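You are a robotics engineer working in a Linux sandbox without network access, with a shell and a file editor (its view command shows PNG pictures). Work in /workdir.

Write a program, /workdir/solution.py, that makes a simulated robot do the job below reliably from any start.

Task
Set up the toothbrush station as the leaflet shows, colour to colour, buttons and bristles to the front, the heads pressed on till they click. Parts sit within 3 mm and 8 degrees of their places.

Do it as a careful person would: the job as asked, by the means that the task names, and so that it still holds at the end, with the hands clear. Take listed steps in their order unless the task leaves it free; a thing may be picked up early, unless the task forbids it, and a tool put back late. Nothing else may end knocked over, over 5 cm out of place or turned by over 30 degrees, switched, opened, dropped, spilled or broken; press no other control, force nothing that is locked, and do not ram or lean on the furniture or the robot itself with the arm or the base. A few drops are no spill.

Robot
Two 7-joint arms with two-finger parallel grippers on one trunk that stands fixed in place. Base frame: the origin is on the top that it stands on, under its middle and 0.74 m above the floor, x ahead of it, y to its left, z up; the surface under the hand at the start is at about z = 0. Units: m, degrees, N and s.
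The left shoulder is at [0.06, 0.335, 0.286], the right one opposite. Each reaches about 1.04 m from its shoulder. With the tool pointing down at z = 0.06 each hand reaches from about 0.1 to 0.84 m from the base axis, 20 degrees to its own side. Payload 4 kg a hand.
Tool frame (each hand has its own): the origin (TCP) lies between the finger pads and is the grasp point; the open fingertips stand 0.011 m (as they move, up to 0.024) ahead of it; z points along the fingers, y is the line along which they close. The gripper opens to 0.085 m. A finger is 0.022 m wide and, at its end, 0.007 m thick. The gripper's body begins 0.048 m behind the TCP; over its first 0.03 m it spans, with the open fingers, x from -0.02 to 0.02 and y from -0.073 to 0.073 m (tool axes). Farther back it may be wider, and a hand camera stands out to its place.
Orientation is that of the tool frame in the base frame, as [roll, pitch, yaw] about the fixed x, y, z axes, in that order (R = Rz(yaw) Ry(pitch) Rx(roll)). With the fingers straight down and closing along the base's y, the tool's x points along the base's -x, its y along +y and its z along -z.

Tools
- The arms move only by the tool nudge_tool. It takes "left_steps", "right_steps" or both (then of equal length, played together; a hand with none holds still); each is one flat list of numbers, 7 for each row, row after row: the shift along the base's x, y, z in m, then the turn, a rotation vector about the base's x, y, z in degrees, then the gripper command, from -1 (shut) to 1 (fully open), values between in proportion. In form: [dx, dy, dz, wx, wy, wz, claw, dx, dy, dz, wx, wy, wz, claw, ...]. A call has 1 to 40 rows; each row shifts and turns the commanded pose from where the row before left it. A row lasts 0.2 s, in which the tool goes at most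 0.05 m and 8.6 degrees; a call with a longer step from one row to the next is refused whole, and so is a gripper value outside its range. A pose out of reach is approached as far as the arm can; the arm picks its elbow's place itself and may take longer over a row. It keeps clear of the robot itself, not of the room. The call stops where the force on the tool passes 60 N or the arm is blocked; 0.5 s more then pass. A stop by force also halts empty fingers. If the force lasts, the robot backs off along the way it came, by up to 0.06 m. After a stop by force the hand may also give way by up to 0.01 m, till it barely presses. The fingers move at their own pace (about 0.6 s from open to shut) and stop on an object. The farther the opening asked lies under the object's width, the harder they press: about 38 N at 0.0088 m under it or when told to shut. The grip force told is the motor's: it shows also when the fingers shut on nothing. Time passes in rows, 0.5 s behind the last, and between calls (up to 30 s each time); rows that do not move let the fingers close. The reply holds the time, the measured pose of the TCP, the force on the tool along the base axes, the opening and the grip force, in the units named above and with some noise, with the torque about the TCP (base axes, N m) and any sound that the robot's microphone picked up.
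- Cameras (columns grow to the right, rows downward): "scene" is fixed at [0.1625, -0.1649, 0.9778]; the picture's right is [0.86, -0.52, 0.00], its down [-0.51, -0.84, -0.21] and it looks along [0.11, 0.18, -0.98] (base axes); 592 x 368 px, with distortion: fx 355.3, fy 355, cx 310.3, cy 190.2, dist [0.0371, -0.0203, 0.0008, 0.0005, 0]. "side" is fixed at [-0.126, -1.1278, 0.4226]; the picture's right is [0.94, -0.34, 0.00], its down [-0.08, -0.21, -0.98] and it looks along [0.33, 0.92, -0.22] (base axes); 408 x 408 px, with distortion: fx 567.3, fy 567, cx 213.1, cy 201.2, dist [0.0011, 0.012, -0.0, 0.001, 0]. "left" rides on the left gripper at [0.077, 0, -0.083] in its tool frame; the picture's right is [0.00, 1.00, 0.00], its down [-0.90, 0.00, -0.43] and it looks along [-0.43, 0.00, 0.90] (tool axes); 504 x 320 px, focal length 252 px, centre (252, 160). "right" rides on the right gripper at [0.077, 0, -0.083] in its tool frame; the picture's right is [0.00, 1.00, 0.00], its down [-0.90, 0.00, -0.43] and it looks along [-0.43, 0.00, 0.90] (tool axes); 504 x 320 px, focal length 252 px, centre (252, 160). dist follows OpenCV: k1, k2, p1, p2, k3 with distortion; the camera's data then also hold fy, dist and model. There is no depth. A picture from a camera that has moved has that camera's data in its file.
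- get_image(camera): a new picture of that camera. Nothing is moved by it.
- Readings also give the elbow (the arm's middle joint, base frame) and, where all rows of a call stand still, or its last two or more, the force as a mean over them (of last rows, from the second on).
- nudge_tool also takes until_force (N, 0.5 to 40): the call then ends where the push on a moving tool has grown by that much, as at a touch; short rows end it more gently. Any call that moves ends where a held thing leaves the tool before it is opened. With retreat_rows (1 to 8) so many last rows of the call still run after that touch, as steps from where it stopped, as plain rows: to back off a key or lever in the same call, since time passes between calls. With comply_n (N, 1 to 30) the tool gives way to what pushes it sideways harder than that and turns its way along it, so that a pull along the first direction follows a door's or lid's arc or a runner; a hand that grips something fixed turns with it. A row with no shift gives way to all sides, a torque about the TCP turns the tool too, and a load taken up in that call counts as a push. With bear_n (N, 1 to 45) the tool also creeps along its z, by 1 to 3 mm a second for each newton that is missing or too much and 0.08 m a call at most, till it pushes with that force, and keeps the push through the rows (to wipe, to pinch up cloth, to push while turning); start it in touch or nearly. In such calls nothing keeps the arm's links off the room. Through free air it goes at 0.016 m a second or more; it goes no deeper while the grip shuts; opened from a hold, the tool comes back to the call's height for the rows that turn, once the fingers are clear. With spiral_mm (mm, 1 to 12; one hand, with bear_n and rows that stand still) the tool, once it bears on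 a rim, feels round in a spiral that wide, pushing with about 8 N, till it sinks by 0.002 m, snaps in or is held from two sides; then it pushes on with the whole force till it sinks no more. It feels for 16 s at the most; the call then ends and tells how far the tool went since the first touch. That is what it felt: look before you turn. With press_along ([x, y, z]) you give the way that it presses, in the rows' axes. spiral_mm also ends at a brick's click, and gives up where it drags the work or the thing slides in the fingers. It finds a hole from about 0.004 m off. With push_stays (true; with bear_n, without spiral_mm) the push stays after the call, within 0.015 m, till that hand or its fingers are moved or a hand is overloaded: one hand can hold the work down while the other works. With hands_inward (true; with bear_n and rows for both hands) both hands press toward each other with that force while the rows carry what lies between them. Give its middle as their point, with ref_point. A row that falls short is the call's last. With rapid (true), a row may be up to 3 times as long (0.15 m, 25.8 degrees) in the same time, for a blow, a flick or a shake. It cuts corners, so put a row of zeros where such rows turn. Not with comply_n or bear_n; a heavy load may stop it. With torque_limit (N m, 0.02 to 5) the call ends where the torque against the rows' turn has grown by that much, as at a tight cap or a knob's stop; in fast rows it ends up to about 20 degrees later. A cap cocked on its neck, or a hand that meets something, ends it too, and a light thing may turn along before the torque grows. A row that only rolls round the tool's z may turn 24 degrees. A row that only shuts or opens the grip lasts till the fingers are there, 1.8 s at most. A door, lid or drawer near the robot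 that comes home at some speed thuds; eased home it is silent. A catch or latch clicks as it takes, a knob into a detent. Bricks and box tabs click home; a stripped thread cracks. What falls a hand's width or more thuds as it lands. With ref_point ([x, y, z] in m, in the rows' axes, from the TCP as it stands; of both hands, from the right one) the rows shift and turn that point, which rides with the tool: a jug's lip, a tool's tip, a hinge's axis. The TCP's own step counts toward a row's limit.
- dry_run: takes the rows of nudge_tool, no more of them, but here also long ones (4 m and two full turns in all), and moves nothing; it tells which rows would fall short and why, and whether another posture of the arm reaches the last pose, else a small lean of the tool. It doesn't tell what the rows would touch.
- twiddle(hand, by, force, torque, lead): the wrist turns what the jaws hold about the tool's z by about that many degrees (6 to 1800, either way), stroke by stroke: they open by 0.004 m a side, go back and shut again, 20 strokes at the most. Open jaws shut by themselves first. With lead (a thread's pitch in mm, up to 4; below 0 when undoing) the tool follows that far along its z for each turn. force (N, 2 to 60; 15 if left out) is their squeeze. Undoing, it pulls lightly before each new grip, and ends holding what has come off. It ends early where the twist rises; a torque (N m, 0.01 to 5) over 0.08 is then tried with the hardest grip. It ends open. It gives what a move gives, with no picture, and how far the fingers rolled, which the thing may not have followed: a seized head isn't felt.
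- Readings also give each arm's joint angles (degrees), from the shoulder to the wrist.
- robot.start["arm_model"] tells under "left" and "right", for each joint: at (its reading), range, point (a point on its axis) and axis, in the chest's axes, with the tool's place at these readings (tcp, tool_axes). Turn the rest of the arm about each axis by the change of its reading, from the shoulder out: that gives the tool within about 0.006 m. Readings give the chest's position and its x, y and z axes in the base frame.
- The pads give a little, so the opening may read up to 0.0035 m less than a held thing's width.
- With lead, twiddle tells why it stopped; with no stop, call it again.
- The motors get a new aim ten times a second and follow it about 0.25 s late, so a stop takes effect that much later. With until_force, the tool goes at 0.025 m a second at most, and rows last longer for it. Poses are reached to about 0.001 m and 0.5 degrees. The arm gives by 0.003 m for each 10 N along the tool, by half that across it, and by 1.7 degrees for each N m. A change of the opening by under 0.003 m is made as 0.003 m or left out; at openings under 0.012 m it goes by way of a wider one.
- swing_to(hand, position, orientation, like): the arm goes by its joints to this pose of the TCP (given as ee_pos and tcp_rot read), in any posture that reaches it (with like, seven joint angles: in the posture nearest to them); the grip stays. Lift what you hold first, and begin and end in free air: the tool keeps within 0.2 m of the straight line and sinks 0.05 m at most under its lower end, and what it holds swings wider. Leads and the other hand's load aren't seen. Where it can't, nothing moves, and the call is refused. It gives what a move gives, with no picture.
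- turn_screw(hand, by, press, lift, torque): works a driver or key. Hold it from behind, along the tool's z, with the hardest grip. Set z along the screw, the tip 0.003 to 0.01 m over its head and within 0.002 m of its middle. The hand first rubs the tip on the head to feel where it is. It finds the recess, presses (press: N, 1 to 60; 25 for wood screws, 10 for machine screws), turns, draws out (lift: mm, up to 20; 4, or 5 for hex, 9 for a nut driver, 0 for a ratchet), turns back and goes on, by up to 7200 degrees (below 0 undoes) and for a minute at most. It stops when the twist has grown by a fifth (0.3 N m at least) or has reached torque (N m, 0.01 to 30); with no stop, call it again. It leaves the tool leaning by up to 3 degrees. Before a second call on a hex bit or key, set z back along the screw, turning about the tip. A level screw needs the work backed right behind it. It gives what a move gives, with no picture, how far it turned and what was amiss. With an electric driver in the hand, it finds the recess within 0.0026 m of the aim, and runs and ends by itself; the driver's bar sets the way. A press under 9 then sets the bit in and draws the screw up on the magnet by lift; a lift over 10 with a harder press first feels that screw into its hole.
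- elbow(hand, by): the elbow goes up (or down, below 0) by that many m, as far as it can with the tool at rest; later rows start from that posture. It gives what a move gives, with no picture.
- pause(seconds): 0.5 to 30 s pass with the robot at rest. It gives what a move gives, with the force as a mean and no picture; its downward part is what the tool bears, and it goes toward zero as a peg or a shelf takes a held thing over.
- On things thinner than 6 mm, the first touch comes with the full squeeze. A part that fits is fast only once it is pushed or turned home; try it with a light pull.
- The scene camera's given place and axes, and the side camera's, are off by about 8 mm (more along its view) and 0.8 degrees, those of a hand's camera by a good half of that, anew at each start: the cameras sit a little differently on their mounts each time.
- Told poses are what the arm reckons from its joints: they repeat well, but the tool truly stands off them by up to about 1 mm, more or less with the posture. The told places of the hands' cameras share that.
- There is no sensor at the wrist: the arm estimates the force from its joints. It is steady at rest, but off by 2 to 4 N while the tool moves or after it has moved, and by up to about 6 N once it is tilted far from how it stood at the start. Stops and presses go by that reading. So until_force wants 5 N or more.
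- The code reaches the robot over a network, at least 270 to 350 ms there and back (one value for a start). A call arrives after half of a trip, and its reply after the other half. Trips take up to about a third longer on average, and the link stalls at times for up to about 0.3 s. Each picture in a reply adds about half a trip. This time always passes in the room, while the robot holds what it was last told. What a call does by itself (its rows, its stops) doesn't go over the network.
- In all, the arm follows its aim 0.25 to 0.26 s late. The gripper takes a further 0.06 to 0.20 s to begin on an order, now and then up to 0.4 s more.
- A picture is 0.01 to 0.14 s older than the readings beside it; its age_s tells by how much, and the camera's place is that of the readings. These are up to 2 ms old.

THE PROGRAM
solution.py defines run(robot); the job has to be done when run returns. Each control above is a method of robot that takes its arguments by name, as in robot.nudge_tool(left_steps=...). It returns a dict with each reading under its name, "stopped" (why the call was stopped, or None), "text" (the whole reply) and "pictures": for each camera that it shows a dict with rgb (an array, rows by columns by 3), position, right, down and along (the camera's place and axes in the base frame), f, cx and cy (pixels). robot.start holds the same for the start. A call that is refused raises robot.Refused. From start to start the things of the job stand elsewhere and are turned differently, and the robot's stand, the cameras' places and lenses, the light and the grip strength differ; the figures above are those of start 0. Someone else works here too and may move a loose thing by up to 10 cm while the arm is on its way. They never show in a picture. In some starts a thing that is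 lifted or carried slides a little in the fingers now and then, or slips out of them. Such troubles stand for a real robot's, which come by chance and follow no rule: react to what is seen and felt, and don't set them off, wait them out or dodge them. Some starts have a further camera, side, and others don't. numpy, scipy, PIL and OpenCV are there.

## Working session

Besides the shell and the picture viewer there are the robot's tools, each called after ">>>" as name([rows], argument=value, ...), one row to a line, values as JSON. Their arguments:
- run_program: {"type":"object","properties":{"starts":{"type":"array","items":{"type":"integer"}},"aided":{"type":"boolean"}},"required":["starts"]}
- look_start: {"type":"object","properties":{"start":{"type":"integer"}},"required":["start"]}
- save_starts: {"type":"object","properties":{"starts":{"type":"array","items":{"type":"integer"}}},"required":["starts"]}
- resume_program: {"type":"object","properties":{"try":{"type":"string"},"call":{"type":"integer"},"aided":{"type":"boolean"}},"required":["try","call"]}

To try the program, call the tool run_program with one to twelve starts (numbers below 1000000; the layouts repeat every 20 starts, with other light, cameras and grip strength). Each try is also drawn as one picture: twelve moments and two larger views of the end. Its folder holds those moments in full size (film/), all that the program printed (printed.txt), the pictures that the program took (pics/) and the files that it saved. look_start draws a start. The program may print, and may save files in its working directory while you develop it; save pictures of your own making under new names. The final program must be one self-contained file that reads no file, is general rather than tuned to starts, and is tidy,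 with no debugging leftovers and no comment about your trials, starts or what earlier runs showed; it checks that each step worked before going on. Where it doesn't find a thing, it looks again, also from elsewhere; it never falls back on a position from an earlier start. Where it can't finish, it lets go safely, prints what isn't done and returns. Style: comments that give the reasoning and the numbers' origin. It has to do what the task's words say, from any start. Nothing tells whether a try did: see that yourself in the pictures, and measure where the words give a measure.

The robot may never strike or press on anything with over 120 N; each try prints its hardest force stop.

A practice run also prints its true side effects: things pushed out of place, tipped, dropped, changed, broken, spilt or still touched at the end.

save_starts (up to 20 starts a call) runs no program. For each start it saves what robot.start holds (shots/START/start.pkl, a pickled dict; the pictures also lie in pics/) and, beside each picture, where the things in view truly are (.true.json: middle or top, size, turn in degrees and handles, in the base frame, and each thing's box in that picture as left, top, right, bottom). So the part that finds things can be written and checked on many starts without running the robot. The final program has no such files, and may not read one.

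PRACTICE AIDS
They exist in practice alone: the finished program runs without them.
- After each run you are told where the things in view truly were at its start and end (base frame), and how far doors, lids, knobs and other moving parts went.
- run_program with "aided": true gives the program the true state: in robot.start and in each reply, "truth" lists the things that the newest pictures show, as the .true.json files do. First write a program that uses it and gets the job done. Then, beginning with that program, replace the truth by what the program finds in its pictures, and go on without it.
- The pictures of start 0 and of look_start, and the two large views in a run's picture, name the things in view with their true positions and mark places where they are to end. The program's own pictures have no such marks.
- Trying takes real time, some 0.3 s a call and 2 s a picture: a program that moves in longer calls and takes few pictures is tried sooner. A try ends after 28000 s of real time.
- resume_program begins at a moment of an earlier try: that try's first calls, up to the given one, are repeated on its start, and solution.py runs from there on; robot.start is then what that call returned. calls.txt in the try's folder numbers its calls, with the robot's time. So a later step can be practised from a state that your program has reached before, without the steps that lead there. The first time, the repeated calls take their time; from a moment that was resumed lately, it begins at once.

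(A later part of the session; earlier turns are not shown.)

View /workdir/dev/m.png

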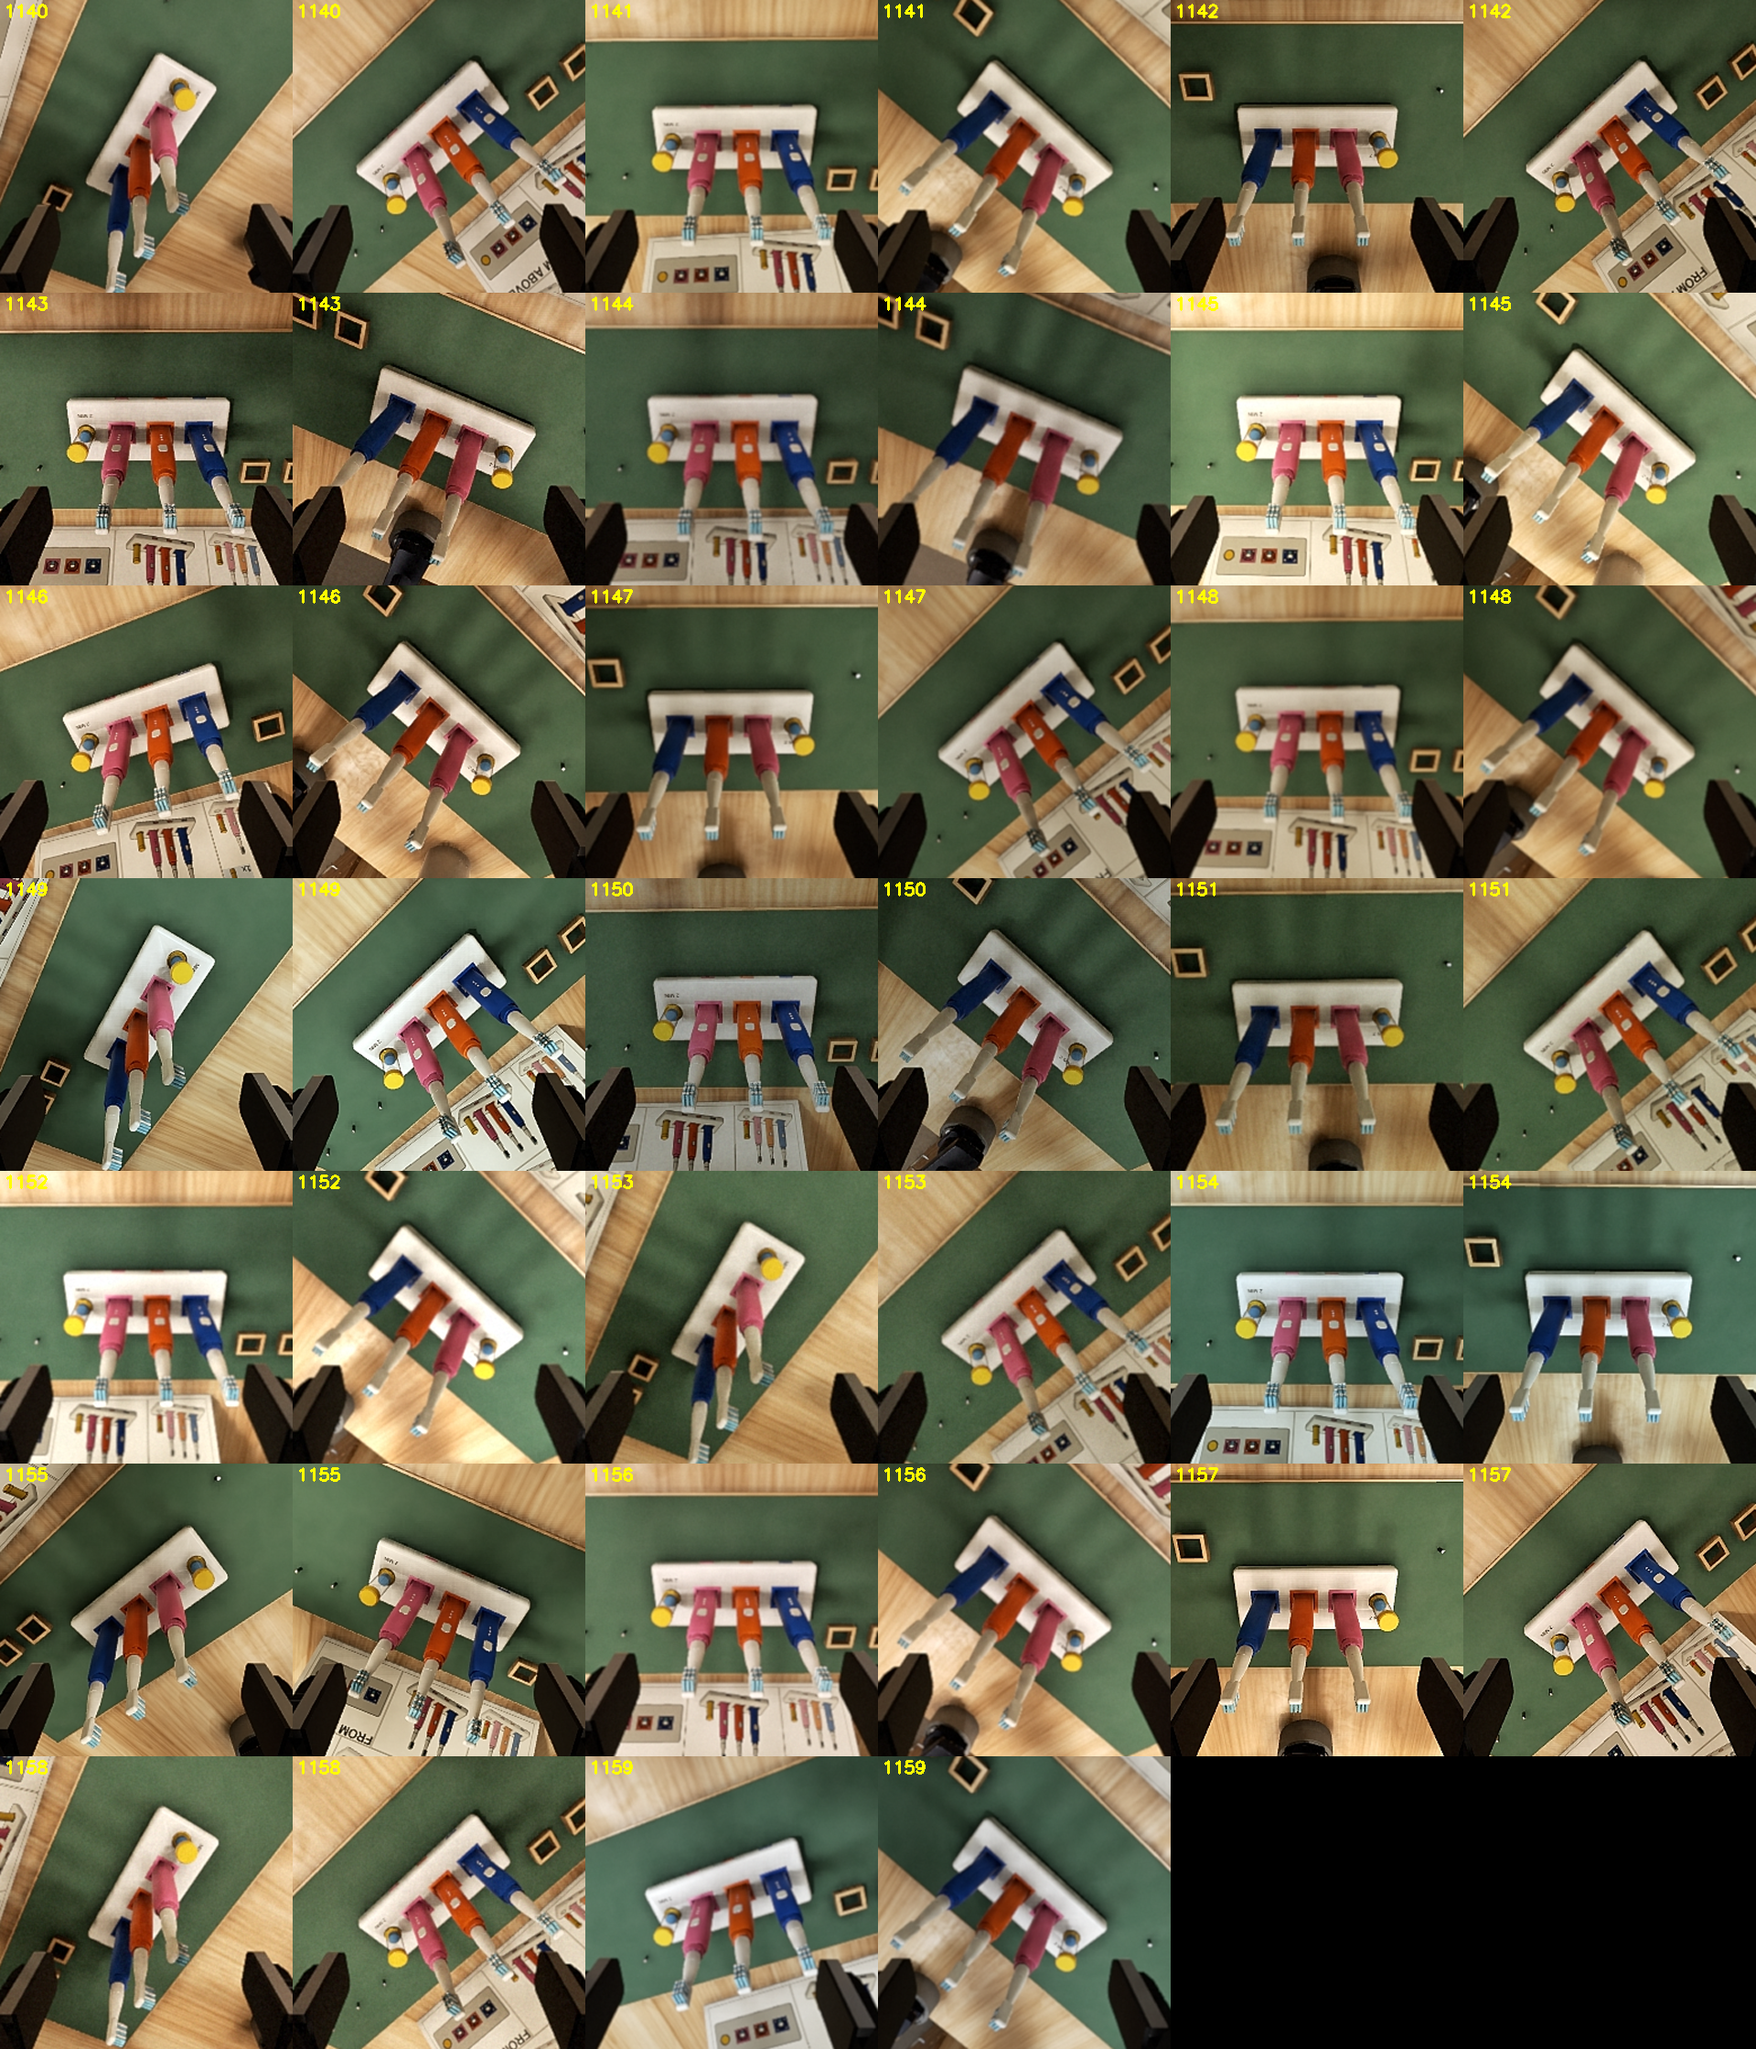

